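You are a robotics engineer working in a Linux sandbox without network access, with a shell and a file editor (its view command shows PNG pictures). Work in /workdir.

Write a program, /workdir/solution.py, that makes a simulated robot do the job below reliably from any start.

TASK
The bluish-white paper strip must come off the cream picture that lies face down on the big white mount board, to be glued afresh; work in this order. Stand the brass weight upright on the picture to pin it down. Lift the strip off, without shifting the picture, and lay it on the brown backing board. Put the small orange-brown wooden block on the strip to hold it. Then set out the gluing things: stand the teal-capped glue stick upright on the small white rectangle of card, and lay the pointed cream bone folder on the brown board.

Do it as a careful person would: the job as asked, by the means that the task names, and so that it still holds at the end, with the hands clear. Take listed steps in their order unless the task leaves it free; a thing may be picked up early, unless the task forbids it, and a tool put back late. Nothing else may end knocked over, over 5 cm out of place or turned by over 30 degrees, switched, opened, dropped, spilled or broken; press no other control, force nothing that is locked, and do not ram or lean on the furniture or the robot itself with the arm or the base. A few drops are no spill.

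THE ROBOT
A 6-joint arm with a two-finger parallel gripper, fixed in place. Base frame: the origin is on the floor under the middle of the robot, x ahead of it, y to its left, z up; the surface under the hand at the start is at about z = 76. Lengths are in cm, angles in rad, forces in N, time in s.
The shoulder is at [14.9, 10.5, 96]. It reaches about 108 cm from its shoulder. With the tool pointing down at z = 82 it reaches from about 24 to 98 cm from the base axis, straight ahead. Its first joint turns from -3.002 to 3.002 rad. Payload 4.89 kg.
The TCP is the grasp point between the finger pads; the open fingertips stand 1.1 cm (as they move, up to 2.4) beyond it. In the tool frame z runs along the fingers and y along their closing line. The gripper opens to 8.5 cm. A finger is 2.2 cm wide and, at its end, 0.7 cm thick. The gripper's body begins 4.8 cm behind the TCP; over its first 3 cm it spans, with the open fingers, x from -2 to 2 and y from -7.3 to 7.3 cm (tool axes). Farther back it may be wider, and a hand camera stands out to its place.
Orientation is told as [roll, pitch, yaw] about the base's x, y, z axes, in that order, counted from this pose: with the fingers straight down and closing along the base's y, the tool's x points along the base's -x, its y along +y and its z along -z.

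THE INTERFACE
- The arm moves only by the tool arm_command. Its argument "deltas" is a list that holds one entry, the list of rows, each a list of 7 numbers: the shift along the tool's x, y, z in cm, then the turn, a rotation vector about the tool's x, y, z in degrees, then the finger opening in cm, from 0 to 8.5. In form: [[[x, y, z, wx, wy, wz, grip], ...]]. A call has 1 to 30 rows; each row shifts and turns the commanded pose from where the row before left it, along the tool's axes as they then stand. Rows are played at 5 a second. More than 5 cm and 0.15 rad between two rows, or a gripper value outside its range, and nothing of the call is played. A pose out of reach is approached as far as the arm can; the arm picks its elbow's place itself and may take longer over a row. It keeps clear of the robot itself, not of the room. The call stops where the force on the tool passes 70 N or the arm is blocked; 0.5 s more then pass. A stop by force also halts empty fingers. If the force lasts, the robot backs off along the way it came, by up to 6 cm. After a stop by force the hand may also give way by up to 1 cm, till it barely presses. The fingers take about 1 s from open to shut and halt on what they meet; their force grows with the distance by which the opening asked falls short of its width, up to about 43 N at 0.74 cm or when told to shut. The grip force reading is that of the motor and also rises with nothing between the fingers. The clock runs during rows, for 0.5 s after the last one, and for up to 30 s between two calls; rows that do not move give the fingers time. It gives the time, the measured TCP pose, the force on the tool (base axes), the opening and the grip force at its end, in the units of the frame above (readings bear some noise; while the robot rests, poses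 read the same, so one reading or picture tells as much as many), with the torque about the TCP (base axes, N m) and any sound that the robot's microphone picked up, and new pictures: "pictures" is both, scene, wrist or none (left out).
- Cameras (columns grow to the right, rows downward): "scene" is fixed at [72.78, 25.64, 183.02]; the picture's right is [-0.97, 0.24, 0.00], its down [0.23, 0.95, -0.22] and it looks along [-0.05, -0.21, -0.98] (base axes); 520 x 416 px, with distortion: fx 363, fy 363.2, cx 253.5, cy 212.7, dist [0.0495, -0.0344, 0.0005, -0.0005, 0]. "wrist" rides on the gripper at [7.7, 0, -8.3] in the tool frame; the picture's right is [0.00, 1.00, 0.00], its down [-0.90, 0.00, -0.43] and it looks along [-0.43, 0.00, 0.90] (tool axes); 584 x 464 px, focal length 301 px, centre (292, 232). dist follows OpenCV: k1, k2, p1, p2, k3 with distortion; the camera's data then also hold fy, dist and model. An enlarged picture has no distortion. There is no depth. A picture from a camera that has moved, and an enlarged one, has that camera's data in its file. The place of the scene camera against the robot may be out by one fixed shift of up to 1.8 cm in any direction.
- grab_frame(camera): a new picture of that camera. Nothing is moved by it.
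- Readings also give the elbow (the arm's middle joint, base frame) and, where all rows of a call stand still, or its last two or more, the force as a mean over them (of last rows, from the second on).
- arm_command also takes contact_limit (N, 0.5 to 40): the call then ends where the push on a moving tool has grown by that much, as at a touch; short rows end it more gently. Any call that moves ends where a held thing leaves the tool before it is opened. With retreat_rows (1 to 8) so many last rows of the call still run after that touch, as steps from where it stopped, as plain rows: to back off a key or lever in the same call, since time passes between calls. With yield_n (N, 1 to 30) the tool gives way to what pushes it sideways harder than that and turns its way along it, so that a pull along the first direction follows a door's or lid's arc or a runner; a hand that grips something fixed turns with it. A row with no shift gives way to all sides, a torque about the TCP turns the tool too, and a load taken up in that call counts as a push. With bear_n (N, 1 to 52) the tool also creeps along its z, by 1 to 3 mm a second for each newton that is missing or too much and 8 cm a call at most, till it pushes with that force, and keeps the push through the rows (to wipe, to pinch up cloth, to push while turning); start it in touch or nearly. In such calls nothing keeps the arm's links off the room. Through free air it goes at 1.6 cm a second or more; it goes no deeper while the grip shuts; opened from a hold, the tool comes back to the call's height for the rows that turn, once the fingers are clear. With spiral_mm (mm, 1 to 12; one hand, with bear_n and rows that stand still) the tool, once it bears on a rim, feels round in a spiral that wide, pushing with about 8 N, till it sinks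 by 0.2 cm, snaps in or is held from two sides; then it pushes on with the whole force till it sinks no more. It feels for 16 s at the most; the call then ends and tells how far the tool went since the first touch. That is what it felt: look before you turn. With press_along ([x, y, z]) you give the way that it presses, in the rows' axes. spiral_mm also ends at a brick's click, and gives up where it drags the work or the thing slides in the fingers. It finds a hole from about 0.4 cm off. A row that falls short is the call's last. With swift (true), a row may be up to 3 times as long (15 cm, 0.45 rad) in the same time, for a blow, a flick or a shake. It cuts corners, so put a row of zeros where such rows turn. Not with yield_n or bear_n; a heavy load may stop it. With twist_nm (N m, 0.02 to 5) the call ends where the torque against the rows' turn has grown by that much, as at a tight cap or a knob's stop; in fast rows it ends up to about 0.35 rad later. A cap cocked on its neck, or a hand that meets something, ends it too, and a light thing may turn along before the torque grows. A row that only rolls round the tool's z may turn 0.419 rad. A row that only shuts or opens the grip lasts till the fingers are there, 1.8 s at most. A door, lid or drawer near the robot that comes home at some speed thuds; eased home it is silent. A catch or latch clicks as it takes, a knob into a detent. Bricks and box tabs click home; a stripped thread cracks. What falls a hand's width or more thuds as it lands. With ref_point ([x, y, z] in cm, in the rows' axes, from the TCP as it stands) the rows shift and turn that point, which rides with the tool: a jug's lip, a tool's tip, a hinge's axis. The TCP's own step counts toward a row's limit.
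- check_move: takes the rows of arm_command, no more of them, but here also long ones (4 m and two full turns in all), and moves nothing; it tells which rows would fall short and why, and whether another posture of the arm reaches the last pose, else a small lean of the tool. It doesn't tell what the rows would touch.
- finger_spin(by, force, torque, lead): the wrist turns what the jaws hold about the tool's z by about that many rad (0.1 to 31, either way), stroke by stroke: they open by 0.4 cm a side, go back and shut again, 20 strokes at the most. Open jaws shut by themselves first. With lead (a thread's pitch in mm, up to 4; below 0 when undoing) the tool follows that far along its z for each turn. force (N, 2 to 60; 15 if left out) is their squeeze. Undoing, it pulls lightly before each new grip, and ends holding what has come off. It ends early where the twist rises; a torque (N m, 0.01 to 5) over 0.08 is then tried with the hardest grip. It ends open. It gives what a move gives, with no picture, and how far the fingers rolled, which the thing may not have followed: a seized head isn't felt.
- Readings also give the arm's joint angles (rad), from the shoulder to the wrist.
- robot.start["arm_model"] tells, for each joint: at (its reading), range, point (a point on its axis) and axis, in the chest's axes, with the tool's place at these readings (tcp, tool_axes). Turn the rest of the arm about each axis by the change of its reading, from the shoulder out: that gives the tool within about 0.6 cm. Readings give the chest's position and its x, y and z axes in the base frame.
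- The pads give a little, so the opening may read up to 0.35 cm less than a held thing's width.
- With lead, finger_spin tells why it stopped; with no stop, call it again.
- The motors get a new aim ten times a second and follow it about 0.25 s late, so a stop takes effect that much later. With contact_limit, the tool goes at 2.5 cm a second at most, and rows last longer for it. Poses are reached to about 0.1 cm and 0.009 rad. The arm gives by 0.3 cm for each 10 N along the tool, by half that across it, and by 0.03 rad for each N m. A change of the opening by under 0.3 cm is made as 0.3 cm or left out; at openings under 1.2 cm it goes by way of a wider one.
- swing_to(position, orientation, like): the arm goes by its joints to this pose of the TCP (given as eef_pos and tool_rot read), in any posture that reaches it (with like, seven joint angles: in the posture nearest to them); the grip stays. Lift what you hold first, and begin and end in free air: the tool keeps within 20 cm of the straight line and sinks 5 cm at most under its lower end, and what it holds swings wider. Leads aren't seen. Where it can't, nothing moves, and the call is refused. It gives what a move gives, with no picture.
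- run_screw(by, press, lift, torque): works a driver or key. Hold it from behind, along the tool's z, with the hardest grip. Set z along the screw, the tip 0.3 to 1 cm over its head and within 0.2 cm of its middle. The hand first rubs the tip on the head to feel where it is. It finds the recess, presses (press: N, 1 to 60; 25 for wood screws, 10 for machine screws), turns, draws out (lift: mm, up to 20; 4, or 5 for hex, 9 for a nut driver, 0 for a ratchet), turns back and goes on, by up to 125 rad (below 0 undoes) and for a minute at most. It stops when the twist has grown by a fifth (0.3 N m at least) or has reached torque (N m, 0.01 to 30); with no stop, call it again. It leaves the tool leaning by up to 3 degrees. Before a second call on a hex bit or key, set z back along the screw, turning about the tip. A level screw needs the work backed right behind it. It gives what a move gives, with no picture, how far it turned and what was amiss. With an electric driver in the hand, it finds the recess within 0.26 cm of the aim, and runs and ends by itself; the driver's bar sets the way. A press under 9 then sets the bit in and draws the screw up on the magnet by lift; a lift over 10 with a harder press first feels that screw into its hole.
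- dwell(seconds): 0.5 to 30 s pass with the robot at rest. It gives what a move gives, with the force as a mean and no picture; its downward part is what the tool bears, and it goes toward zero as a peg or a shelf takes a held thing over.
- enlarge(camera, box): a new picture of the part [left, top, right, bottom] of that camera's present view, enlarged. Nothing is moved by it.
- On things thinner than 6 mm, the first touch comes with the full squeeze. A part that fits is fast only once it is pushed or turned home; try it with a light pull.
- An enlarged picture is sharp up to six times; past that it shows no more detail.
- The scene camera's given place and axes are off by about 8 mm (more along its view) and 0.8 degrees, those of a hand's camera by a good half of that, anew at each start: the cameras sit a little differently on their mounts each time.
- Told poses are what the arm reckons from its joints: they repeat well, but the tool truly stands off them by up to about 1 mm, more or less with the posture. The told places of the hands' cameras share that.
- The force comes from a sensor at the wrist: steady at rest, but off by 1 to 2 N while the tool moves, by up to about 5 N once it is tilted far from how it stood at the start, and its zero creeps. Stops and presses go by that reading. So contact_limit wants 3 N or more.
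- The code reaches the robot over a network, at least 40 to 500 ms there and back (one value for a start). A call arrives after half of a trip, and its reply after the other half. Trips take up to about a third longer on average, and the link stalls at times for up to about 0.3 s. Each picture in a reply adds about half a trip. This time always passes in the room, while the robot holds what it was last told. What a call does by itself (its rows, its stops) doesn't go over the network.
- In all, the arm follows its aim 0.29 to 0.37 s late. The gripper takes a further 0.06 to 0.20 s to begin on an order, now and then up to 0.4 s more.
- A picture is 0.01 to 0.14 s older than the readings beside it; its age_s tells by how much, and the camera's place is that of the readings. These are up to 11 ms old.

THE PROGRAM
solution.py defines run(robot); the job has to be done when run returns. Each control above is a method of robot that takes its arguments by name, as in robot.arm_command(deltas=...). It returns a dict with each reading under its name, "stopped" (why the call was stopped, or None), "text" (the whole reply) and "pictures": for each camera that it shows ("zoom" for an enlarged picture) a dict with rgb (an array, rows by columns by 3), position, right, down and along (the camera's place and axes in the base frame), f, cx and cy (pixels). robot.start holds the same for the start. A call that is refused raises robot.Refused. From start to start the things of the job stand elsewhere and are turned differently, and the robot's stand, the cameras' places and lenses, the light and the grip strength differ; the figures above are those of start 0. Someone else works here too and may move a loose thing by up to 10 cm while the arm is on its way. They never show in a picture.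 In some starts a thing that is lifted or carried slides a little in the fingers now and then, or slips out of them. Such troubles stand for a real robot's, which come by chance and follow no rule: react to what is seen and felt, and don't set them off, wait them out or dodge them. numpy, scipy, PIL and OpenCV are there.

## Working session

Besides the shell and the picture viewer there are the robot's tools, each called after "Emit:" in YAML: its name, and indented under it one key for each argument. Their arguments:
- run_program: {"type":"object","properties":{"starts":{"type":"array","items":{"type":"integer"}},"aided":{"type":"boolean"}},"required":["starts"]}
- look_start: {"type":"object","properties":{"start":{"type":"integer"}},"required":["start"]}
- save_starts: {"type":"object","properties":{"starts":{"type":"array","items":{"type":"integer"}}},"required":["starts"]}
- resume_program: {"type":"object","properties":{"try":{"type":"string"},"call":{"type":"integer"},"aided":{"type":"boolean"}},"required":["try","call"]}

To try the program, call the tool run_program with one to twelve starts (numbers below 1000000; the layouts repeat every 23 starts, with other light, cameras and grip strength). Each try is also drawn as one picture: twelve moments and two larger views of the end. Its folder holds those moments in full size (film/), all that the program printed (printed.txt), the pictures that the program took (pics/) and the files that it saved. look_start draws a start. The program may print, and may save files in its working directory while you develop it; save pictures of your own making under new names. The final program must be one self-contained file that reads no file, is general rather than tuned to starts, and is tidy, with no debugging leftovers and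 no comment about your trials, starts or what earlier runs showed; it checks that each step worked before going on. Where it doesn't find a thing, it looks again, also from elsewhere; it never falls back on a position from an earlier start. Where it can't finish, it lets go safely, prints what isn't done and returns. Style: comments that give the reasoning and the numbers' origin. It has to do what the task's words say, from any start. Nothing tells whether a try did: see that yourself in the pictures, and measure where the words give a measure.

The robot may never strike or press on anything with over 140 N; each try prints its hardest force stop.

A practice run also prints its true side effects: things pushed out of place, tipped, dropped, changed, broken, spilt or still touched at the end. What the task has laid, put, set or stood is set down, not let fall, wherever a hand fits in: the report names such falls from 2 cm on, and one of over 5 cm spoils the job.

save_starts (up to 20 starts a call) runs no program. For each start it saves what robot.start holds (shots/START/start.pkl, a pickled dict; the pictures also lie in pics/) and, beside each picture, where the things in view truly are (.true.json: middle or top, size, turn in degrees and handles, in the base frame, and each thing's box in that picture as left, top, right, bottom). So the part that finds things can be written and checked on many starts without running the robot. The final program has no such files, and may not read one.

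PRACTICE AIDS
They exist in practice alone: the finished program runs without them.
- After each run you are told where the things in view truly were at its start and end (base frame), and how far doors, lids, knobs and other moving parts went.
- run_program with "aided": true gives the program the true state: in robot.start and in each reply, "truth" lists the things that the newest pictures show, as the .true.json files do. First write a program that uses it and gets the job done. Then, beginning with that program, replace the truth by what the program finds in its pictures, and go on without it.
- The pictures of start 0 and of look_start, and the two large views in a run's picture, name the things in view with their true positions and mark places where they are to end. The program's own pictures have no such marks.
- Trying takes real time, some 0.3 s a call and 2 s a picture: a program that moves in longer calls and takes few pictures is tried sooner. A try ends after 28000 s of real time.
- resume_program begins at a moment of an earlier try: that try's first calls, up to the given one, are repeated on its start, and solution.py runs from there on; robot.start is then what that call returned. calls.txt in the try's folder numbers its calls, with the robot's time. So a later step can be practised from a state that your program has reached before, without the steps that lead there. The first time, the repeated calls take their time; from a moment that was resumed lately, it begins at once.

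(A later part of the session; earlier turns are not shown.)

View /workdir/runs/054_start3035/film.png

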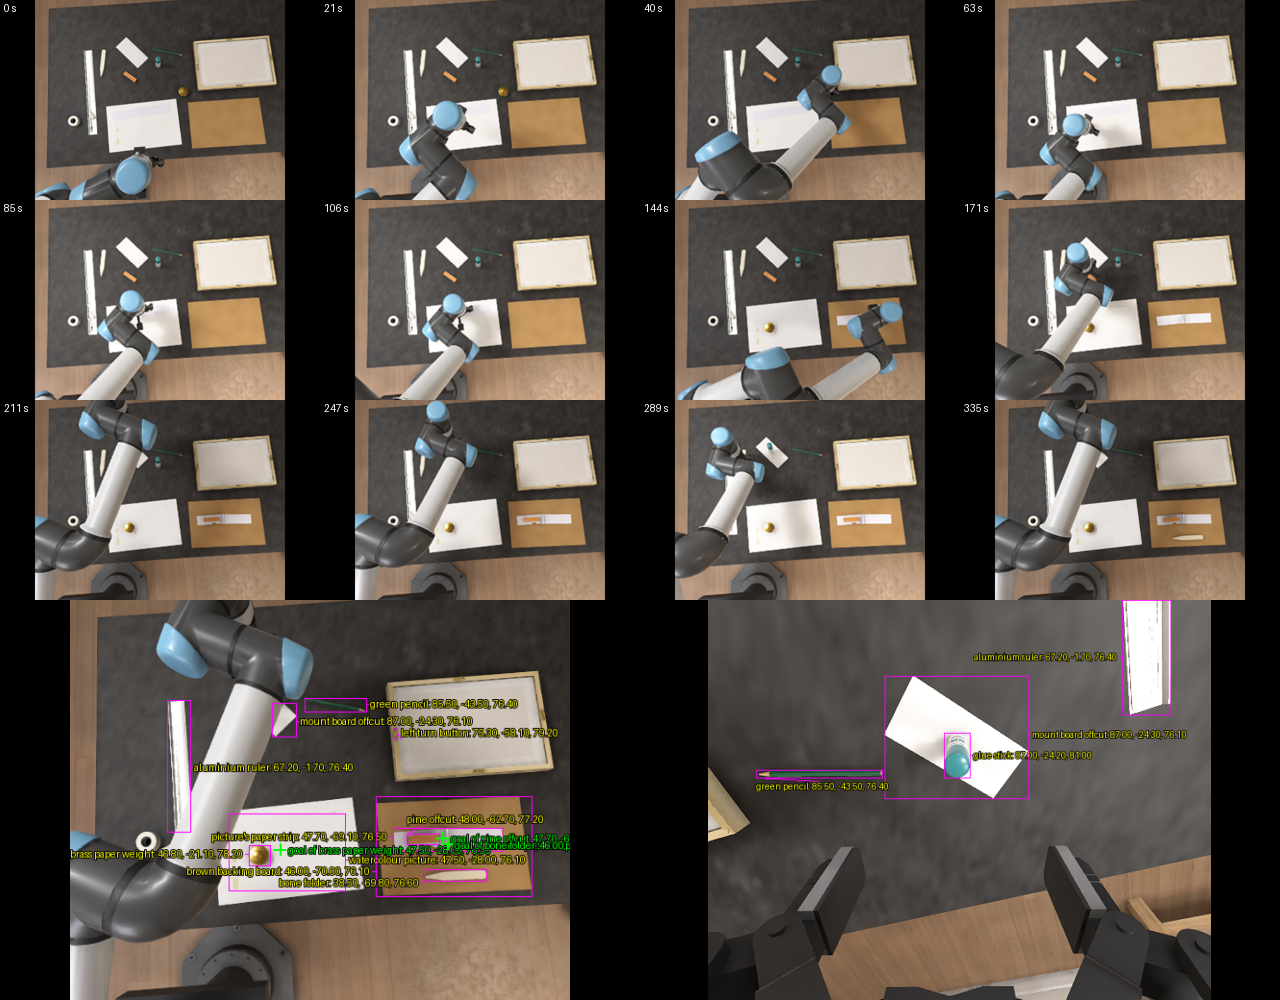

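```bash
cd /workdir && cat dev/p2_arm.py
```

```text
# ---------------------------------------------------------------- the hand and the arm

FULLY_OPEN = 8.5
PAD_HALF_WIDTH = 1.1


def tip_length(opening):
    """How far the fingertips stand beyond the TCP, measured by touching the table."""
    return float(np.interp(opening, [0, 2, 3, 4, 5, 6.5, 8.5], [2.4, 2.4, 2.35, 2.23, 2.09, 1.74, 1.06]))


def hand_boxes(opening):
    """The half of the hand at y > 0, as (low, high) corners in tool axes; measured in
    side views of the hand."""
    y, tip = opening / 2, tip_length(opening)
    return np.array([
        [(-1.1, y, tip - 3.8), (1.1, y + 0.7, tip)],  # pad
        [(-1.1, y + 0.7, tip - 4.3), (1.1, y + 1.4, tip - 0.6)],  # its backing
        [(-1.9, y - 0.2, tip - 6.0), (1.9, y + 3.2, tip - 3.9)],  # knuckle
        [(-2.0, 0.0, -9.6), (2.0, 6.3 + 0.12 * opening, tip - 6.0)],  # links and palm
        [(-3.8, 0.0, -20.0), (3.8, 3.8, -10.3)],  # body
        [(-5.8, 0.0, -12.4), (-2.9, 1.9, -8.5)],  # box on its side
        [(2.9, 0.0, -12.0), (10.0, 1.6, -8.2)],  # camera
    ])


def hand_points(opening):
    """Points about 1 cm apart all through the parts of the hand that come near the table."""
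    boxes = np.delete(hand_boxes(opening), 4, axis=0)
    half = np.array([point for low, high in boxes for point in product(
        *(np.linspace(a, b, int(b - a) + 2) for a, b in zip(low[:2], high[:2])), (low[2], high[2]))])
    return np.vstack([half, half * (1, -1, 1)])


@dataclass
class Pose:
    """A pose of the TCP. The fingers close across `yaw`, the camera trails behind, and
    `lean` tips the fingers forward about their closing line."""
    p: np.ndarray
    yaw: float
    lean: float = 0.0
    roll: float = 0.0

    @cached_property
    def axes(self):
        turn = Rotation.from_euler("xyz", [self.roll, -self.lean, self.yaw])
        return turn.as_matrix() @ np.diag([-1.0, 1.0, -1.0])

    def shifted(self, x=0.0, y=0.0, z=0.0):
        return replace(self, p=self.p + (x, y, z))

    def at_z(self, z):
        return self.shifted(z=z - self.p[2])

    def carried(self, start, end):
        """This pose after the thing in its fingers has gone from `start` to `end`."""
        if end.height > start.height:  # stood up by a quarter turn about the closing line
            up, back = start.local(self.p[:2])[0] + start.length / 2, self.p[2] - TABLE - start.height / 2
            return Pose(np.r_[end.world((-back, 0)), TABLE + up], end.angle, self.lean + np.pi / 2)
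        return replace(self, p=np.r_[end.world(start.local(self.p[:2])), self.p[2]],
                       yaw=self.yaw + end.angle - start.angle)

    def clearance(self, opening, points):
        """The least distance from the hand to these points."""
        local = (points - self.p) @ self.axes
        local[:, 1] = np.abs(local[:, 1])
        low, high = hand_boxes(opening).transpose(1, 0, 2)[:, :, None]
        gaps = np.maximum(np.maximum(low - local, local - high), 0)
        return float(np.sqrt((gaps ** 2).sum(axis=-1).min(initial=100.0)))


class Arm:
    """Moves by poses in the base frame, and knows what it can reach."""

    def __init__(self, robot):
        self.robot = robot
        self.reading = robot.start
        self.opening = FULLY_OPEN  # the opening last asked for
        model = robot.start["arm_model"]
        base, shoulder, _, elbow, wrist1, wrist2, flange = np.array(model["point"]) + robot.start["chest position"]
        side, link = np.array(model["axis"][1]), np.array(model["axis"][5])
        self.pivot, self.shoulder_z = base[:2], shoulder[2]
        self.side_offset = (flange - base) @ side
        self.span = sum(np.linalg.norm(np.cross(b - a, side)) for a, b in ((shoulder, elbow), (elbow, wrist1)))
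        self.link_length = abs((flange - wrist2) @ link)
        self.hand_length = (model["tcp"] - np.array(model["point"][5])) @ model["axis"][6]

    @property
    def pose(self):
        roll, pitch, yaw = self.reading["tool_rot"]
        return Pose(np.array(self.reading["eef_pos"], float), yaw, -pitch, roll)

    @property
    def width(self):
        return self.reading["width"]

    @property
    def grips(self):
        """Whether something keeps the fingers apart; two layers of paper read 0.16 cm."""
        return self.width > self.opening + (0.12 if self.opening else 0.06)

    def bearing(self, xy):
        """The direction of a point from the first joint's axis."""
        x, y = xy[:2] - self.pivot
        return np.arctan2(y, x)

    def reaches(self, pose):
        """Whether the pose leaves the elbow 1 cm of stretch and the last joint, which
        ends at 3.05 rad, a quarter of a radian."""
        along = pose.axes[:, 2]
        wrist = pose.p - self.hand_length * along
        radius = np.linalg.norm(wrist[:2] - self.pivot)
        if radius < 28:
            return False
        heading = self.bearing(wrist) - np.arcsin(self.side_offset / radius)
        back = np.cross(np.r_[unit(heading + np.pi / 2), 0], along)
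        wrist = wrist + self.link_length * back / np.linalg.norm(back)
        span = np.hypot((wrist[:2] - self.pivot) @ unit(heading), wrist[2] - self.shoulder_z)
        return span < self.span - 1.0 and abs(wrap(pose.yaw - heading)) < 2.8

    def drawn_in(self, pose):
        """The pose, drawn toward the robot as far as it takes to reach it."""
        step = -0.5 * unit(self.bearing(pose.p))
        for count in range(80):
            if self.reaches(pose.shifted(*count * step)):
                return pose.shifted(*count * step)
        return pose

    def play(self, rows, **options):
        """Play rows, 30 to a call. Returns False if the robot stopped them."""
        for first in range(0, len(rows), 30):
            deltas = [[[float(value) for value in row] for row in rows[first:first + 30]]]
            self.reading = self.robot.arm_command(deltas=deltas, pictures="none", **options)
            if self.reading["stopped"]:
                return False
        return True

    def follow(self, poses, **options):
        rows, here = [], self.pose
        for there in poses:
            turn = Rotation.from_matrix(here.axes.T @ there.axes).as_rotvec(degrees=True)
            rows.append([*(there.p - here.p) @ here.axes, *turn, self.opening])
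            here = there
        return self.play(rows, **options)

    def path(self, start, goal, step):
        """Poses at most `step` cm and 0.12 rad apart. Radius and bearing change evenly,
        which keeps a long way as well within reach as its ends are; the yaw counts from
        the bearing, so the last joint never runs into its stop."""
        def polar(pose):
            bearing = self.bearing(pose.p)
            return np.array([np.linalg.norm(pose.p[:2] - self.pivot), bearing, pose.p[2],
                             wrap(pose.yaw - bearing + 0.2) - 0.2, pose.lean, pose.roll])

        first = polar(start)
        change = polar(goal) - first
        change[1] = wrap(change[1])
        way = np.linalg.norm(change[:3] * (1, first[0] + max(change[0], 0), 1))
        turn = np.linalg.norm([change[1] + change[3], change[4], change[5]])
        count = int(max(way / step, turn / 0.12)) + 1
        steps = first + np.arange(1, count + 1)[:, None] / count * change
        return [Pose(np.r_[self.pivot + radius * unit(bearing), z], bearing + yaw, lean, roll)
                for radius, bearing, z, yaw, lean, roll in steps]

    def move(self, goal, step=3.5, **options):
        return self.follow(self.path(self.pose, goal, step), **options)

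    def shift_z(self, dz, step=2.0, **options):
        """Go straight up or down."""
        count = int(np.ceil(abs(dz) / step))
        return self.follow([self.pose.shifted(z=dz * k / count) for k in range(1, count + 1)], **options)

    def touch(self, depth):
        """Sink by up to `depth` till something is felt; True if so. At 0.5 cm/s the
        arm's lag of 0.3 s adds only about 5 N to the 3 N asked for."""
        return not self.shift_z(-depth, step=0.1, contact_limit=3)

    def fingers(self, *openings, **options):
        """Stand still and go through these openings, one to a row."""
        self.opening = openings[-1]
        return self.play([[0] * 6 + [opening] for opening in openings], **options)

    def hand_hulls(self):
        """The fingers and the palm as sets of corners in the base frame."""
        pose = self.pose
        return [pose.p + np.array(list(product(*box.T))) * (1, side, 1) @ pose.axes.T
                for box in hand_boxes(self.width)[:4] for side in (1, -1)]
```

```bash
cd /workdir && sed -n 1,330p dev/p3_job.py
```

```text
# ---------------------------------------------------------------- carrying low

CARRY_GAP = 1.6  # under a carried thing, over bare table: a slip is then a harmless fall
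PASS_GAP = 0.9  # over anything that it has to cross


class Route:
    """A low way for the hand and its load. Tall things are gone round rather than over,
    and the way keeps off the picture where it can."""

    def __init__(self, arm, load, clutter, things, mount):
        """`load` is a set of points on the held thing, in tool axes."""
        self.arm, self.mount = arm, mount
        self.body = np.vstack([load, hand_points(arm.width)])
        # The arm cuts corners, hence 2 cm of margin, save at the ends, which may be tight.
        self.tight, self.wide = (clutter.relief(things, margin) for margin in (0.4, 2.0))
        self.ends = []

    def lowered(self, pose):
        """The pose as low as it may be, and the cost of passing through it."""
        points = self.body @ pose.axes.T
        from_end = min(np.linalg.norm(pose.p[:2] - end.p[:2]) + 8 * abs(wrap(pose.yaw - end.yaw))
                       for end in self.ends)
        under = (self.tight if from_end < 3 else self.wide)(pose.p[:2] + points[:, :2])
        z = (np.maximum(under + PASS_GAP, CARRY_GAP) - points[:, 2]).max()
        fall = z + points[:, 2].min()
        pose = pose.at_z(TABLE + z)
        return pose, (1 + (fall / 2.5) ** 3 + 2 * (self.mount.depth(pose.p[:2]) > -2)
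                      + 1000 * (not self.arm.reaches(pose)))

    def leg(self, start, goal):
        """Rows of 2 cm are 10 cm/s, too slow to tip the glue stick should it land."""
        poses, costs = zip(*map(self.lowered, self.arm.path(start, goal.at_z(start.p[2]), 2.0)))
        return sum(costs), list(poses)

    def search(self, start, goal, depth):
        """The straight leg or the best way by one more point, with its legs improved in turn."""
        cost, poses = self.leg(start, goal)
        if depth == 0 or cost < 1.5 * len(poses):
            return poses
        a, b = start.p[:2], goal.p[:2]
        heading = np.arctan2(*(b - a)[::-1])
        places = [end + 9 * unit(k * np.pi / 4) for end in (a, b) for k in range(8)]
        places += [(a + b) / 2 + side * unit(heading + np.pi / 2) for side in (0, 7, -7, 14, -14, 22, -22)]
        best = None
        for xy, yaw in product(places, (start.yaw, goal.yaw, start.yaw + wrap(heading - start.yaw, np.pi))):
            via = Pose(np.r_[xy, start.p[2]], yaw, (start.lean + goal.lean) / 2)
            total = self.leg(start, via)[0]
            total += self.leg(via, goal)[0] if total < cost else 0
            if total < cost:
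                cost, best = total, via
        return self.search(start, best, depth - 1) + self.search(best, goal, depth - 1) if best else poses

    def to(self, goal):
        """Poses from over the hand's place to over `goal`. The height changes by at most
        2.5 cm a row, and is there a row early since the arm lags."""
        start = self.arm.pose
        self.ends = [start, goal]
        poses = [self.lowered(start)[0]] + self.search(start, goal, 2)
        rows = np.arange(len(poses))
        slack = 2.5 * np.maximum(np.abs(rows[:, None] - rows) - 1, 0)
        heights = (np.array([pose.p[2] for pose in poses]) - slack).max(axis=1)
        return [pose.at_z(z) for pose, z in zip(poses, heights)]


# ---------------------------------------------------------------- the job

HOVER = TABLE + 14.5  # TCP height at which the fingertips pass 2 cm over the glue stick
SURVEY = TABLE + 25.0  # from here the hand camera takes in a whole board
MOVED = 13.0  # search radius for a thing that someone may have moved by 10 cm
PINCH = 4.2  # shut from this opening, the fingers raise one clean fold in the strip
WIDE_PINCH = 6.2  # over this span the strip buckles with half the force, as 1 / span ** 2
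STRIP_HANG = 13.2  # how far the ends of the pinched strip hang below the TCP
STRIP_SPREAD = 8.5  # and how far to each side
RIDGE = (4.0, 4.7, 1.8)  # the size of the fold that stays in the strip
LAID_LENGTH = 28.5  # the strip's length with that fold
ATTEMPTS = 10


class Unfinished(Exception):
    """A step can't be completed."""


@dataclass
class Grasp:
    pose: Pose
    span: float  # the thing's size between the fingers
    opening: float  # on the way in and out
    cost: float
    cap: tuple = None  # for the glue stick, held_cap() just after the grip

    def in_hand(self, points):
        """Points on the thing, as it lay when it was gripped, in tool axes."""
        return (points - self.pose.p) @ self.pose.axes


def tightness(room):
    """The cost of passing something with less than 2 cm to spare."""
    return 2 * max(0.0, 2 - room) ** 2


class Job:
    def __init__(self, robot):
        self.robot = robot
        self.arm = Arm(robot)
        self.fix = {"scene": np.zeros(6), "wrist": np.zeros(6)}
        self.first_view = View(robot.start["pictures"]["scene"], self.fix["scene"])
        self.middle = self.first_view.ground(self.first_view.matrix[:2, 2], TABLE)[0]
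        self.table_colour = None  # as the hand camera shows it
        self.view = None  # the hand camera's last view
        self.known = {}  # name -> Thing, where last seen
        self.fresh = set()  # things measured from above since anything was last touched
        self.clutter = Clutter(self.middle)
        self.held = None  # the name of the thing in the fingers
        self.load = None  # points on it, in tool axes
        self.set_down = set()  # things that the hand has set down rather than lost
        self.ridge = None  # the fold in the laid strip
        self.missed = {}  # name -> Thing, as it lay when a close view last failed to show it

    # ------------------------------------------------------------ looking

    def glance(self, frames=1):
        """A view of the hand camera; of several frames, the darkest."""
        hulls, pose = self.arm.hand_hulls(), self.arm.pose
        if self.held:
            hulls.append(pose.p + self.load @ pose.axes.T)
        picture = min((self.robot.grab_frame(camera="wrist")["pictures"]["wrist"] for _ in range(frames)),
                      key=lambda frame: frame["rgb"].mean())
        self.view = View(picture, self.fix["wrist"], hulls, self.table_colour)
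        return self.view

    def lying_about(self):
        return [thing for thing in self.known.values() if thing.name != self.held]

    def snap(self, wanted, radius=MOVED):
        """Take a view and measure the wanted thing in it; True if it shows. Other things
        are measured too if they lie steeply below, where perspective does little harm."""
        view, found = self.glance(), False
        if wanted == "strip" and view.overexposed.mean() > 0.1:  # the exposure flickers by some 5 %
            view = self.glance(frames=8)
        for last in self.lying_about():
            steep = np.linalg.norm(last.xy - view.position[:2]) < 0.7 * (view.position[2] - TABLE)
            if last.name == wanted or steep:
                thing = find(view, last, self.known, radius if last.name == wanted else MOVED)
                if thing is not None:
                    self.known[last.name] = thing
                    found |= last.name == wanted
                    if steep and not self.held:
                        self.fresh.add(last.name)
        self.clutter.note(view, self.lying_about())
        return found

    def rise(self, z=HOVER):
        """Go up to at least this height: straight up as far as that is within reach."""
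        pose = self.arm.pose
        if pose.p[2] < TABLE + 7.5:
            self.arm.shift_z(TABLE + 8 - pose.p[2])
        if self.arm.pose.p[2] < z - 0.5:
            self.arm.move(self.arm.drawn_in(pose.at_z(z)))

    def stand_over(self, xy, z=SURVEY, turn=0.0):
        """Bring the camera over a place, with the hand turned by `turn` from the bearing.
        For a far place the tool leans toward it."""
        yaw = self.arm.bearing(xy) + turn
        for lean in (0.0, 0.15, 0.3) if turn == 0 else (0.0,):
            pose = Pose(np.r_[xy - (z - TABLE) * np.tan(lean) * unit(yaw), z], yaw, lean)
            if self.arm.reaches(pose):
                break
        self.rise()
        self.arm.opening = FULLY_OPEN
        self.arm.move(self.arm.drawn_in(pose))

    def from_afar(self, like, radius):
        """Sightings of a thing by the fixed camera, also with the arm drawn aside."""
        for aside in (0.0, -0.9, 0.9):
            if aside:
                self.stand_over(self.arm.pivot + 45 * unit(self.arm.bearing(self.middle) + aside))
            view = View(self.robot.grab_frame(camera="scene")["pictures"]["scene"], self.fix["scene"])
            thing = find(view, like, self.known, radius)
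            if thing is not None:
                yield thing

    def guesses(self, name):
        """Where to look for a thing, as (place, turn of the hand, search radius): where it
        was, where the fixed camera shows it, and last the whole working area. The strip
        is only sought nearby, as the ruler looks like it."""
        if name in self.known:
            yield from ((self.known[name].xy, turn, MOVED + 4 * abs(turn)) for turn in (0.0, 1.2, -1.2))
        if name == "strip":
            return
        yield from ((thing.xy, 0.0, MOVED) for thing in self.from_afar(Thing.at(name, self.middle), 70))
        for aside, radius in product((0.0, -0.45, 0.45), (80, 55)):
            yield self.arm.pivot + radius * unit(self.arm.bearing(self.middle) + aside), 0.0, 30

    def locate(self, name):
        """Find a thing and measure it from above."""
        if name in self.fresh:
            return self.known[name]
        for xy, turn, radius in self.guesses(name):
            self.known[name] = replace(self.known.get(name) or Thing.at(name, xy), xy=xy)
            self.stand_over(xy, turn=turn)
            if not self.snap(name, radius):
                continue
            if np.linalg.norm(self.known[name].xy - xy) > 8:
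                self.stand_over(self.known[name].xy, turn=turn)
                if not self.snap(name):
                    continue
            self.fresh.add(name)
            return self.known[name]
        if name == "strip":  # if it is washed out in the hand camera, the fixed one has to do
            for strip in self.from_afar(self.known[name], MOVED):
                self.known[name] = strip
                return strip
        raise Unfinished(f"the {name} is nowhere to be seen")

    def survey(self):
        """Find everything, and calibrate both cameras on the mount board."""
        scene = self.first_view
        mount = find(scene, Thing.at("mount", self.middle), {}, 70)
        if mount is not None:
            self.known["mount"] = mount
        mount = self.locate("mount")
        # Views from other sides and heights separate the camera's error from the board's place.
        views, mounts = [self.view], [mount]
        for turn, z in ((1.3, SURVEY - 4), (-1.3, SURVEY + 4)):
            self.stand_over(mount.xy, z, turn)
            if self.snap("mount") and np.linalg.norm(self.known["mount"].xy - mount.xy) < 3:
                views.append(self.view)
                mounts.append(self.known["mount"])
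        self.table_colour = np.median([view.table_colour for view in views], axis=0)
        # The spreads are the errors stated for the two cameras' mounts.
        self.fix["wrist"], self.known["mount"] = calibrate(views, mounts, 0.5, 0.008)
        mount = find(scene, mount, {}, 6)
        if mount is not None:
            self.fix["scene"], _ = calibrate([scene], [mount], 1.5, 0.012, self.known["mount"])
        for name in ("board", "card", "weight", "block", "glue", "folder"):
            thing = find(scene, Thing.at(name, self.middle), self.known, 70)
            if thing is not None:
                self.known[name] = thing
        self.clutter = Clutter(self.middle)  # drawn anew, now that the cameras are right
        for view in views:
            self.clutter.note(view, self.lying_about())
        self.known["strip"] = Thing.at("strip", self.known["mount"].xy, self.known["mount"].angle)
        self.locate("strip")
        for name in ("glue", "weight", "block", "folder", "board"):  # the first move depends on these
            if name not in self.known:
                self.locate(name)

    # ------------------------------------------------------------ planning

    def standing(self, besides):
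        """The known things that rise from the table."""
        things = [thing for thing in self.known.values() if thing.name not in FLAT and thing.name != besides]
        return things + ([self.ridge] if self.ridge and besides != "strip" else [])

    def obstacles(self, besides):
        """Points on all that the hand must not touch."""
        rims = self.clutter.rims()
        return np.vstack([at_height(rims, TABLE + h) for h in (0.5, 2.0, CLUTTER)] + [
            at_height(thing.outline(), TABLE + h) for thing in self.standing(besides)
            for h in np.linspace(0.3, thing.height, int(thing.height) + 2)])

    def grasps(self, thing):
        """Ways to take a thing from above, each with a cost. For tight places the fingers
        may come with less play beside it, or take the block by its ends."""
        # The fingertips stop just over the table. The weight is held by its disc.
        tips, top = (0.4, DISC_HEIGHT) if thing.name == "weight" else (0.15, thing.height)
        yaws = np.arange(24) * np.pi / 12 if thing.is_round else thing.angle + np.array([0, np.pi])
        offsets = (0.0,) if thing.is_round else thing.length * np.array([0, 0.12, -0.12, 0.25, -0.25])
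        leans = (0.0, 0.17, -0.17, 0.35, -0.35)
        if thing.name == "glue" and thing.is_round:  # as deep as the pads are long
            tips = thing.height - 3.7
        elif thing.name == "glue":  # a fallen stick: leaning back, so as to lean forward once it stands
            tips, yaws, offsets, leans = 0.3, (thing.angle,), (1.5, 2.5, 0.5), (-0.8, -0.65, -0.95)
        ways = list(product(yaws, offsets, [thing.width], (0.9, 0.5, 0.3)))
        if thing.name == "block":
            ways += [(yaw + np.pi / 2, 0.0, thing.length, 0.45) for yaw in yaws]
        for (yaw, offset, span, play), lean in product(ways, leans):
            z = tips + tip_length(span) * np.cos(lean) + PAD_HALF_WIDTH * abs(np.sin(lean))
            xy = thing.world((offset, 0)) - (z - (tips + top) / 2) * np.tan(lean) * unit(yaw)
            cost = 2 * tightness(play) + 6 * abs(lean - leans[0]) + 0.4 * abs(offset - offsets[0])
            yield Grasp(Pose(np.r_[xy, TABLE + z], yaw, lean), span, span + 2 * play, cost)

    def pose_cost(self, pose, opening, obstacles):
        """Infinite if the hand can't get there or comes within 0.3 cm of something (about
        the error of the calibrated camera); else it prefers room and a plain wrist."""
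        if not (self.arm.reaches(pose) and self.arm.reaches(pose.at_z(max(pose.p[2] + 2, TABLE + 8)))):
            return np.inf
        near = obstacles[np.linalg.norm(obstacles[:, :2] - pose.p[:2], axis=1) < 20]
        room = pose.clearance(opening, near)
        if room < 0.3:
            return np.inf
        return tightness(room) + 0.2 * abs(wrap(pose.yaw - self.arm.bearing(pose.p)))

    def best_spot(self, thing, grasp, spots, obstacles, limit=np.inf):
        """Of `spots`, pairs of a cost and a place for the thing, the cheapest one under
        `limit` for this grasp. Returns its cost and the hand's pose there, or None."""
        best = None
        for cost, spot in sorted(spots, key=lambda pair: pair[0]):
            if cost >= limit:
                break
            pose = grasp.pose.carried(thing, spot)
            cost += self.pose_cost(pose, grasp.opening, obstacles)
            if cost < limit:
                limit, best = cost, pose
        return limit, best

    def best_grasp(self, thing, grasps, spots):
        """The cheapest grasp, counting what it leaves possible at the destination, or None."""
        obstacles = self.obstacles(thing.name)
        least = min((cost for cost, _ in spots), default=np.inf)
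        rated = [(g.cost + self.pose_cost(g.pose, g.opening, obstacles), g) for g in grasps]
        best, limit = None, np.inf
        for cost, grasp in sorted(rated, key=lambda pair: pair[0]):
            if cost + least >= limit:
                break
            rest, pose = self.best_spot(thing, grasp, spots, obstacles, limit - cost)
            if pose is not None:
                best, limit = grasp, cost + rest
        return best

    # ------------------------------------------------------------ picking and placing

    def approach(self, name, grasps, spots, hover):
        """Hover over a thing, lined up for the best grasp. The thing is measured once more
        from there, and the grasp chosen anew if it has been moved meanwhile."""
        for attempt in range(ATTEMPTS):
            thing = self.locate(name)
```

```bash
cd /workdir && sed -n 331,800p dev/p3_job.py; cat dev/hook.py; cat build.sh
```

```text
            grasp = self.best_grasp(thing, grasps(thing), spots())
            if grasp is None:  # perspective may fake a lack of room, so look from another side
                self.stand_over(thing.xy, turn=1.2 * (-1) ** attempt)
                self.snap(name)
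                continue
            self.arm.move(self.arm.drawn_in(grasp.pose.at_z(hover)))
            self.fresh.discard(name)
            seen, now = self.snap(name), self.known[name]
            # A thing that has been found again after a miss just doesn't show from here.
            if now.lies_like(thing) and (seen or attempt):
                grasp.pose = grasp.pose.carried(thing, now)
                if np.isfinite(self.pose_cost(grasp.pose, grasp.opening, self.obstacles(name))):
                    return now, grasp
        raise Unfinished(f"the hand finds no room to take the {name} and set it down")

    def descend(self, pose, gap):
        """Go down to `gap` over a pose. False if something was met on the way."""
        upper = pose.at_z(max(pose.p[2] + gap, TABLE + 8))
        return all(self.arm.move(goal, step=0.5, contact_limit=6) for goal in (upper, pose.shifted(z=gap))
                   if goal.p[2] < self.arm.pose.p[2] - 0.2)

    def still_there(self, thing):
        """Whether the thing shows between the fingers. If it seemed gone from this very
        place before and then was found here again, the close view is not to be trusted."""
        if thing.name in self.missed and thing.lies_like(self.missed[thing.name]):
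            return True
        if is_gone(self.glance(), thing, self.known, MOVED):
            self.missed[thing.name] = thing
            return False
        return True

    def close_in(self, thing, grasp):
        """Go down until the fingertips are 1.2 cm over the thing. It may have been moved
        on the way, so make sure that it is still there."""
        self.fresh.clear()
        self.set_down.discard(thing.name)
        self.arm.fingers(grasp.opening)
        gap = TABLE + thing.height + 1.2 + tip_length(grasp.opening) - grasp.pose.p[2]
        return self.descend(grasp.pose, max(gap, 1.0)) and self.still_there(thing)

    def holds(self, thing, grasp):
        """Whether the fingers are held apart by about the thing's size. The pads give, and
        the block may lie on its side; the strip is two layers, and more would be the picture."""
        slack = 0.55 + (thing.width - thing.height) * (thing.name == "block")
        if not (self.arm.grips and grasp.span - slack < self.arm.width < grasp.span + 0.3):
            return False
        if not (thing.name == "glue" and thing.is_round):
            return True
        # The glue stick is long enough to slide down till its foot drags, and still be gripped.
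        cap = held_cap(self.glance())
        grasp.cap = grasp.cap or cap
        return not (cap and has_slid(grasp.cap, cap))

    def pick(self, thing, grasp):
        """Go down round a thing and grip it. Leaves the pose of the grip in `grasp`."""
        arm = self.arm
        if not self.close_in(thing, grasp):
            return False
        if thing.height < 2:
            # A low thing is gripped right over the table, so feel for the table. The
            # fingertips come out as they shut; that and 0.1 cm is left under them.
            lift = tip_length(grasp.span) - tip_length(grasp.opening) + 0.1
            if not (self.descend(grasp.pose, 0.7) and arm.touch(1.7)) or arm.pose.p[2] > grasp.pose.p[2] + 0.3:
                return False
            level = arm.pose.p[2] + lift
            for _ in range(3):  # the first step only takes the push off
                if abs(level - arm.pose.p[2]) > 0.05:
                    arm.shift_z(level - arm.pose.p[2])
        elif not self.descend(grasp.pose, 0.0):
            return False
        if not self.still_there(thing):
            return False
        # Asking 0.5 cm under its width squeezes the thin cap with some 25 N instead of 43.
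        squeeze = grasp.span - 0.5 if thing.name == "glue" else 0.0
        arm.fingers(*np.arange(grasp.opening - 0.45, grasp.span - 0.1, -0.45), squeeze, squeeze)
        grasp.pose = grasp.pose.at_z(arm.pose.p[2])
        self.held, self.load = thing.name, grasp.in_hand(thing.solid())
        return self.holds(thing, grasp)

    def carry(self, thing, grasp, onto, destination):
        """Take the held thing over the pose that `destination()` gives, and look whether
        the thing `onto` is still there. Returns that pose, or None if it didn't get there."""
        # A support that has moved is followed, but not with the glue stick, whose foot may
        # be what pushed it.
        for _ in range(1 if thing.name == "glue" else 3):
            support, goal = self.known[onto], destination()
            if goal is None:
                break
            poses = Route(self.arm, self.load, self.clutter, self.standing(thing.name), self.known["mount"]).to(goal)
            poses[:1] = self.arm.path(self.arm.pose, poses[0], 0.8)  # lifting off gently
            # The glue stick is checked every 4 cm, before its foot could push anything far.
            rows = 2 if thing.name == "glue" else len(poses)
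            arrived = all(self.arm.follow(poses[first:first + rows]) and self.holds(thing, grasp)
                          for first in range(0, len(poses), rows))
            self.known[thing.name] = replace(thing, xy=self.arm.pose.p[:2])
            if not arrived:
                break
            if not self.snap(onto) or self.known[onto].lies_like(support):
                return goal
        return None

    def level(self, xy):
        """The thickness of the board that lies at a place, if any."""
        return max(board.height * (board.depth(xy) > 0) for board in (self.known["mount"], self.known["board"]))

    def lower(self, thing, pose):
        """Bring the held thing down on its support; the last of the way goes by feel.
        Loose paper skids away under a thing that is pressed on it, so weight and block
        stop 0.2 cm over the board under that paper, or come up again if they touch."""
        arm = self.arm
        if thing.name not in ("weight", "block"):
            return not self.descend(pose, 1.2) or arm.touch(3.0)
        z = pose.p[2] + self.level(pose.p[:2]) - self.level(thing.xy) + 0.2
        if not self.descend(pose, 1.2) or arm.touch(arm.pose.p[2] - z):
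            arm.shift_z(0.25)
        return True

    def let_go(self, opening):
        """Ease the squeeze off before opening, or the thing twists as it comes free."""
        if self.arm.grips:
            self.arm.fingers(*np.repeat(np.clip(self.arm.width + np.array([-0.4, 0, 0.4]), 0, FULLY_OPEN), 2))
        self.arm.fingers(opening, opening)
        self.held = None
        self.rise()

    def abandon(self, opening):
        """After a mishap: whatever is still in the fingers is lowered to rest, then let go."""
        if self.held:
            self.arm.fingers(self.arm.opening)
            if self.arm.grips:
                self.arm.touch(self.arm.pose.p[2] - TABLE)
        self.let_go(opening)

    def transfer(self, name, onto, spots, in_place):
        """See to it that a thing has been set down at one of `spots()` on the thing `onto`.
        One that has fallen there is taken up again and set down properly."""
        for attempts_left in range(ATTEMPTS, -1, -1):
            self.locate(onto)
            thing = self.locate(name)
            if name in self.set_down and in_place(thing):
                return
            if not attempts_left:
                raise Unfinished(f"the {name} did not get onto the {onto}")
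            thing, grasp = self.approach(name, self.grasps, spots, HOVER + 5 * (name == "glue"))
            pose = self.pick(thing, grasp) and self.carry(
                thing, grasp, onto, lambda: self.best_spot(thing, grasp, spots(), self.obstacles(name))[1])
            if pose and self.lower(thing, pose) and self.holds(thing, grasp):
                self.set_down.add(name)
                self.let_go(grasp.opening)
            else:
                self.abandon(grasp.opening)

    # ------------------------------------------------------------ the weight

    def picture_spots(self):
        """The picture lies in the middle of the mount board, 16.4 cm wide, with the strip
        along one edge. The weight goes 1.2 cm or more from the strip, and some 7 cm along
        from where that is pinched: abreast of the pinch it would be a mere pivot. The end
        away from the brown board is better, since strip and folder travel there."""
        mount, strip, board = (self.known[name] for name in ("mount", "strip", "board"))
        spots = []
        for u, v in product((7, -7, 8.5, -8.5, 5, -5, 2, -2), (0, 0.7, -0.7, 1.5, -1.5, 3, -3)):
            xy = mount.world((u, v))
            gap = -strip.depth(xy) - SIZE["weight"][0] / 2
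            if gap > 1.2:
                nearer = np.linalg.norm(mount.xy - board.xy) - np.linalg.norm(xy - board.xy)
                cost = 0.5 * abs(abs(u) - 7) + 0.2 * abs(v) + max(0.0, 2 - gap) + 0.05 * nearer
                spots += [(cost, Thing.at("weight", xy, angle)) for angle in np.arange(12) * np.pi / 6]
        return spots

    def on_picture(self, weight):
        # The picture's half sizes are 14.1 and 8.2 cm; the weight's radius is 2.5.
        return (np.all(np.abs(self.known["mount"].local(weight.xy)) < (11.0, 5.2))
                and self.known["strip"].depth(weight.xy) < -2.7)

    def stand_weight(self):
        self.transfer("weight", "mount", self.picture_spots, self.on_picture)

    # ------------------------------------------------------------ the strip

    def pinches(self, strip):
        """The strip lies flat, so it is pinched up from above with the fingers closing
        along its length, at its middle so that the two halves hang alike."""
        opening = PINCH if strip.length == LAID_LENGTH else WIDE_PINCH
        for side, offset in product((1, -1), (0.0, 2.0, -2.0, 4.0, -4.0)):
            p = np.r_[strip.world((offset, 0)), TABLE + strip.height + tip_length(PINCH)]
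            yield Grasp(Pose(p, strip.angle + side * np.pi / 2), 0.0, opening, abs(offset))

    def strip_pose(self, strip, grasp):
        """Where to lay the strip: lengthwise on the brown board, leaving the near third
        free for the folder. The paper bends, so the tool may lean to reach a far board."""
        board = self.known["board"]
        away = np.sign(unit(self.arm.bearing(board.xy)) @ board.axes[1])
        obstacles = self.obstacles("strip")
        best, limit = None, np.inf
        for u, v, flip, lean in product((0, 1, -1), (2, 0.5, -1, -2), (0, np.pi), range(-4, 5)):
            spot = replace(strip, xy=board.world((u, away * v)), angle=board.angle + flip)
            pose = replace(grasp.pose.carried(strip, spot), lean=0.09 * lean)
            cost = 0.3 * abs(u) + 0.2 * (2 - v) + abs(lean)
            if cost < limit and self.arm.reaches(pose.at_z(TABLE + STRIP_HANG + CARRY_GAP)):
                cost += self.pose_cost(pose, PINCH, obstacles)
                if cost < limit:
                    best, limit = pose, cost
        return best

    def pinch(self, strip, grasp, press):
        """Press the fingertips on the strip and shut them; it buckles up between them.
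        A strip that is still dead flat resists that and would drag the picture along, so
        a short stroke at a wide opening gives it a slight bow first."""
        arm = self.arm
        if not (self.close_in(strip, grasp) and arm.touch(2.4)):
            return False
        if grasp.opening == WIDE_PINCH:
            for opening, rows in ((WIDE_PINCH, 4), (WIDE_PINCH - 0.4, 2), (WIDE_PINCH, 2)):
                arm.fingers(*[opening] * rows, bear_n=press)
            arm.shift_z(1.2)
            arm.fingers(PINCH, PINCH)
            if not arm.touch(1.6):
                return False
        arm.fingers(*[PINCH] * 4, bear_n=press)
        arm.fingers(*np.arange(PINCH - 0.5, 0, -0.5), 0, 0, 0, bear_n=press)
        arm.fingers(0)
        hanging = product(np.linspace(-1, 1, 5), np.linspace(-1, 1, 25))
        self.held = "strip"
        self.load = np.array([(u * strip.width / 2, v * STRIP_SPREAD, STRIP_HANG * abs(v)) for u, v in hanging])
        return self.holds(strip, grasp)

    def lay(self, strip, grasp, pose):
        """Lower the hanging strip so that its ends slide outward. The fingers open with a
        light push on it, which draws the fold flat again as far as it will go."""
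        arm = self.arm
        if arm.move(pose.shifted(z=1.2), step=0.8):
            arm.touch(2.5)
        if not self.holds(strip, grasp):
            return False
        arm.fingers(0, 0, 0, bear_n=3)
        arm.fingers(*np.linspace(1.3, PINCH, 7), bear_n=3)
        self.known["strip"] = Thing("strip", arm.pose.p[:2], pose.yaw + np.pi / 2, LAID_LENGTH, *SIZE["strip"][1:])
        self.ridge = Thing("ridge", arm.pose.p[:2], pose.yaw + np.pi / 2, *RIDGE)
        self.ridge.height *= 2 if strip.length == LAID_LENGTH else 1  # pinched twice
        return True

    def on_board(self, thing):
        return self.known["board"].depth(thing.outline()).min() > -0.5

    def move_strip(self):
        for attempts_left in range(ATTEMPTS, -1, -1):
            self.locate("board")
            strip = self.locate("strip")
            if "strip" in self.set_down and self.on_board(strip):
                return
            if not attempts_left or "block" in self.set_down:  # with the block on it, it has to stay
                raise Unfinished("the strip does not lie wholly on the brown board")
            strip, grasp = self.approach("strip", self.pinches, lambda: [(0.0, self.known["strip"])], HOVER + 4)
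            if self.strip_pose(strip, grasp) is None:
                raise Unfinished("the brown board is out of reach")
            # With 4 N the pads take the strip along, but not the pinned picture under it.
            pose = self.pinch(strip, grasp, press=min(4 + ATTEMPTS - attempts_left, 8)) and self.carry(
                replace(strip, length=LAID_LENGTH), grasp, "board", lambda: self.strip_pose(strip, grasp))
            if pose and self.lay(strip, grasp, pose):
                self.set_down.add("strip")
                self.let_go(PINCH)
            else:
                self.abandon(PINCH)

    # ------------------------------------------------------------ block, glue stick, folder

    def strip_spots(self):
        """Flat parts of the strip, clear of its fold. Lengthwise the block rests on it
        entirely; crosswise is for when reach demands it."""
        strip = self.known["strip"]
        ridge = strip.local(self.ridge.xy)[0]
        spots = []
        for u, turn in product(np.arange(-10, 10.1, 0.5), np.radians([0, 20, -20, 45, -45, 90])):
            reach = SIZE["block"][0] / 2 * np.cos(turn) + SIZE["block"][1] / 2 * abs(np.sin(turn))
            if abs(u - ridge) - reach > 2.8 and abs(u) + reach < strip.length / 2 - 0.8:
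                cost = 0.1 * abs(u) + 2.5 * abs(np.sin(turn))
                spots += [(cost, Thing.at("block", strip.world((u, 0)), strip.angle + turn + flip))
                          for flip in (0, np.pi)]
        return spots

    def on_strip(self, block):
        return self.known["strip"].depth(block.xy) > 1.0

    def put_block(self):
        self.transfer("block", "strip", self.strip_spots, self.on_strip)

    def card_spots(self):
        """The card's middle, or a little along it if that gives the hand more room for
        taking the folder afterwards."""
        card, folder = self.known["card"], self.known["folder"]
        spots = []
        for u in (0, 2, -2, 4, -4):
            xy = card.world((u, 0))
            cost = 0.2 * abs(u) + 0.5 * max(0.0, 10 - np.linalg.norm(xy - folder.xy))
            spots += [(cost, Thing.at("glue", xy, angle)) for angle in np.arange(12) * np.pi / 6]
        return spots

    def on_card(self, glue):
        return glue.is_round and self.known["card"].depth(glue.xy) > glue.width / 2 + 0.3

    def stand_glue(self):
        self.transfer("glue", "card", self.card_spots, self.on_card)

    def board_spots(self):
        """Places on the brown board with room both from its edges and from the strip."""
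        board, strip = self.known["board"], self.known["strip"]
        spots = []
        for u, v, turn in product(np.arange(-10, 10.1, 2), np.arange(-9.5, 10, 0.5), (0, 0.3, -0.3, 0.7, -0.7)):
            spot = Thing.at("folder", board.world((u, v)), board.angle + turn)
            outline = spot.outline()
            room = min(board.depth(outline).min(), -strip.depth(outline).max())
            if room > 0.7:
                cost = max(0.0, 3 - room) + 0.03 * abs(u) + abs(turn)
                spots += [(cost, spot), (cost, replace(spot, angle=spot.angle + np.pi))]
        return spots

    def lay_folder(self):
        self.transfer("folder", "board", self.board_spots, self.on_board)


def run(robot):
    job = Job(robot)
    steps = {"stand the weight on the picture": job.stand_weight,
             "lay the strip on the brown board": job.move_strip,
             "put the block on the strip": job.put_block,
             "stand the glue stick on the card": job.stand_glue,
             "lay the bone folder on the brown board": job.lay_folder}
    undone, current = list(steps), None
    try:
        job.survey()
        # A step that already holds only looks, so the second round is the final check.
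        for current in 2 * list(steps):
            steps[current]()
            undone = [text for text in undone if text != current]
        current = None
    except (Unfinished, robot.Refused) as trouble:
        print(f"Stopped: {trouble}. Not done:", "; ".join(text for text in steps if text in undone + [current]))
        job.abandon(job.arm.opening if not job.held else min(job.arm.width + 2, FULLY_OPEN))
    job.rise(SURVEY)


# ---- development only
import pickle as _pk, time as _tm
_N={'board':'brown backing board','card':'mount board offcut','weight':'brass paper weight','block':'pine offcut','glue':'glue stick','folder':'bone folder','mount':'white mount board','strip':"picture's paper strip"}
_T={}; _LOG=open('log.txt','w'); _V=[]; _C={}; _E=[]; _S={}
def _p(*a): print(*a,file=_LOG,flush=True)
def _r(x): return np.round(np.array(x,float),2).tolist()
class _Spy:
    def __init__(s,r):
        s._r=r; s.start=r.start; s.Refused=r.Refused; s.n=0
        for t in r.start.get('truth') or []: _T[t['name']]=t
    def __getattr__(s,k):
        f=getattr(s._r,k)
        def g(**kw):
            rep=f(**kw); s.n+=1
            for t in rep.get('truth') or []:
                o=_T.get(t['name']); _T[t['name']]=t
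                if o and t['name']=='watercolour picture' and np.abs(np.array(o['own_corners'])-t['own_corners']).max()>0.15: _p('      picture moved',t['own_corners'][::2])
                if o and 'tilt' in t and (np.abs(np.array(o['centre'])-t['centre']).max()>0.15 or o.get('tilt')!=t['tilt']):
                    _p('      T',t['name'],t['centre'],t.get('yaw'),'tilt',t['tilt'])
                    if t['name'] not in _N.values() and 'tape' not in t['name']: _E.append('moved:'+t['name'])
                if o and t['name']==_N['strip'] and np.abs(np.array(o['own_corners'])-t['own_corners']).max()>0.25: _p('      T strip',t['centre'],t['own_corners'][::2],'top',t['top_z'],t['lies_open'])
            if k=='arm_command':
                _p('   #%d t%.0f n%d'%(s.n,rep['t'],len(kw['deltas'][0])),rep['eef_pos'],_r(rep['tool_rot']),'F',rep['ft_force'],'w',rep['width'],'gf',rep['gripper_force'],{a:b for a,b in kw.items() if a not in('deltas','pictures')} or '',(rep['stopped'] or '')[:50],rep.get('sound',''))
                if rep['stopped'] and 'changed by as much' not in rep['stopped']: _E.append('#%d %s'%(s.n,rep['stopped'][:45]))
            s.last=rep; _S['n']=s.n
            return rep
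        return g
def _wrapm(name,after=None,cls=Job,quiet=False):
    f=getattr(cls,name)
    def g(self,*a,**k):
        if not quiet: _p(name,*[x if isinstance(x,str) else '' for x in a])
        t0=_tm.process_time()
        r=f(self,*a,**k)
        if after: after(self,r,a)
        return r
    setattr(cls,name,g)
def _glance(self,r,a):
    _V.append(dict(picture=self.view.picture,hidden=np.packbits(self.view.hidden),fix=self.fix['wrist'].copy(),truth=dict(_T),known={n:dict(t.__dict__) for n,t in self.known.items()},held=self.held,colour=self.table_colour,call=_S['n'],
        state=_pk.dumps({k:(v if k not in('known','ridge') else ({n:t.__dict__ for n,t in v.items()} if k=='known' else v and v.__dict__)) for k,v in self.__dict__.items() if k in('fix','table_colour','known','held','load','set_down','ridge')}),taken=np.packbits(self.clutter.taken),seenmap=np.packbits(self.clutter.seen),middle=self.middle))
    _S['old']={n:t for n,t in self.known.items()}
def _snap(self,found,a):
    out=[]
    for n,t in sorted(self.known.items()):
        if t is _S['old'][n]: continue
        e=''
        if _N[n] in _T:
            d=np.linalg.norm(t.xy-_T[_N[n]]['centre'][:2]); e='e%.2f'%d
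            if d>1.0 and len(_V)>3: _E.append('v%d %s e%.1f'%(len(_V)-1,n,d))
        out.append('%s(%.1f,%.1f)%s %s'%(n,*t.xy,'LYING' if n=='glue' and not t.is_round else '',e))
    if not found and not self.held: _E.append('v%d no %s'%(len(_V)-1,a[0]))
    _p('  view',len(_V)-1,a[0],found,'|'.join(out))
_wrapm('glance',_glance,quiet=True)
_wrapm('snap',_snap,quiet=True)
_wrapm('survey',lambda s,r,a:_p('  fix',_r(s.fix['wrist'][:3]),_r(np.degrees(s.fix['wrist'][3:])),_r(s.fix['scene'][:3])))
def _bg(s,g,a):
    if g is None: _E.append('nograsp '+a[0].name); return _p('  no grasp')
    _p('  grasp',_r(g.pose.p),'yaw %.2f lean %.2f cost %.2f'%(g.pose.yaw,g.pose.lean,g.cost),'room %.1f'%g.pose.clearance(g.opening,s.obstacles(a[0].name)))
_wrapm('best_grasp',_bg,quiet=True)
def _rt(s,poses,a):
    h=[p.p[2]+(s.body@p.axes.T)[:,2].min()-TABLE for p in poses]
    _p('  route',len(poses),'h',' '.join('%.0f'%x for x in h)); _C.setdefault('h',[]).append(round(float(max(h)),1))
_wrapm('to',_rt,cls=Route,quiet=True)
_ig=is_gone
def is_gone(view,thing,known,radius):
    r=_ig(view,thing,known,radius)
    _p('  view',len(_V)-1,'gone?',thing.name,r,'' if thing.name=='glue' else _r(agreement(view,thing,*look_of(view,thing,known))))
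    if r: _E.append('v%d gone %s'%(len(_V)-1,thing.name))
    return r
def _cnt(n):
    def f(s,r,a):
        k=a[0].name; _C[k]=_C.get(k,'')+(n[0].upper() if r else n[0])
    return f
for _n in ('pick','pinch','carry','lay'): _wrapm(_n,_cnt(_n))
for _n in ('let_go','abandon','stand_weight','move_strip','put_block','stand_glue','lay_folder'): _wrapm(_n)
_cd=has_slid
def has_slid(a,b):
    r=_cd(a,b)
    if r: _p('  view',len(_V)-1,'slid',a,b); _E.append('v%d slid %d,%d>%d,%d'%(len(_V)-1,*a,*b))
    else: _V[-1]['picture']=None
    return r
def _pic():
    P=[np.array(d['truth']['watercolour picture']['own_corners'])[:,:2] for d in _V if 'watercolour picture' in d['truth']]
    if P: _C['pic']=round(float(max(np.linalg.norm(p-P[0],axis=1).max() for p in P)),2)
_run=run
def run(robot):
    try: _run(_Spy(robot))
    finally:
        _pic(); _pk.dump(_V,open('views.pkl','wb')); print(_C,_E)
#!/bin/sh
cd /workdir; cat dev/p1_vision.py dev/p2_arm.py dev/p3_job.py > dev/sol.py
if [ "$1" = final ]; then cp dev/sol.py solution.py; else cat dev/sol.py dev/hook.py > solution.py; fi
python3 -c "import ast;ast.parse(open('solution.py').read())"
```

```bash
cd /workdir && cp solution.py tmp/final_053.py && ./build.sh && ls runs/054_start3035 && ls runs/054_start3035/pics | head -80
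```

```text
calls.txt
film
film.png
pics
printed.txt
solution.py
000_scene.json
000_scene.png
000_wrist.json
000_wrist.png
002_wrist.json
002_wrist.png
005_wrist.json
005_wrist.png
008_wrist.json
008_wrist.png
011_wrist.json
011_wrist.png
013_wrist.json
013_wrist.png
016_wrist.json
016_wrist.png
021_wrist.json
021_wrist.png
024_wrist.json
024_wrist.png
028_wrist.json
028_wrist.png
038_wrist.json
038_wrist.png
041_wrist.json
041_wrist.png
044_wrist.json
044_wrist.png
049_wrist.json
049_wrist.png
067_wrist.json
067_wrist.png
079_wrist.json
079_wrist.png
081_wrist.json
081_wrist.png
084_wrist.json
084_wrist.png
089_wrist.json
089_wrist.png
093_wrist.json
093_wrist.png
097_wrist.json
097_wrist.png
106_wrist.json
106_wrist.png
109_wrist.json
109_wrist.png
111_wrist.json
111_wrist.png
115_wrist.json
115_wrist.png
117_wrist.json
117_wrist.png
119_wrist.json
119_wrist.png
121_wrist.json
121_wrist.png
124_wrist.json
124_wrist.png
126_wrist.json
126_wrist.png
128_wrist.json
128_wrist.png
130_wrist.json
130_wrist.png
132_wrist.json
132_wrist.png
133_wrist.json
133_wrist.png
137_wrist.json
137_wrist.png
143_wrist.json
143_wrist.png
145_wrist.json
145_wrist.png
147_wrist.json
147_wrist.png
152_wrist.json
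152_wrist.png
```

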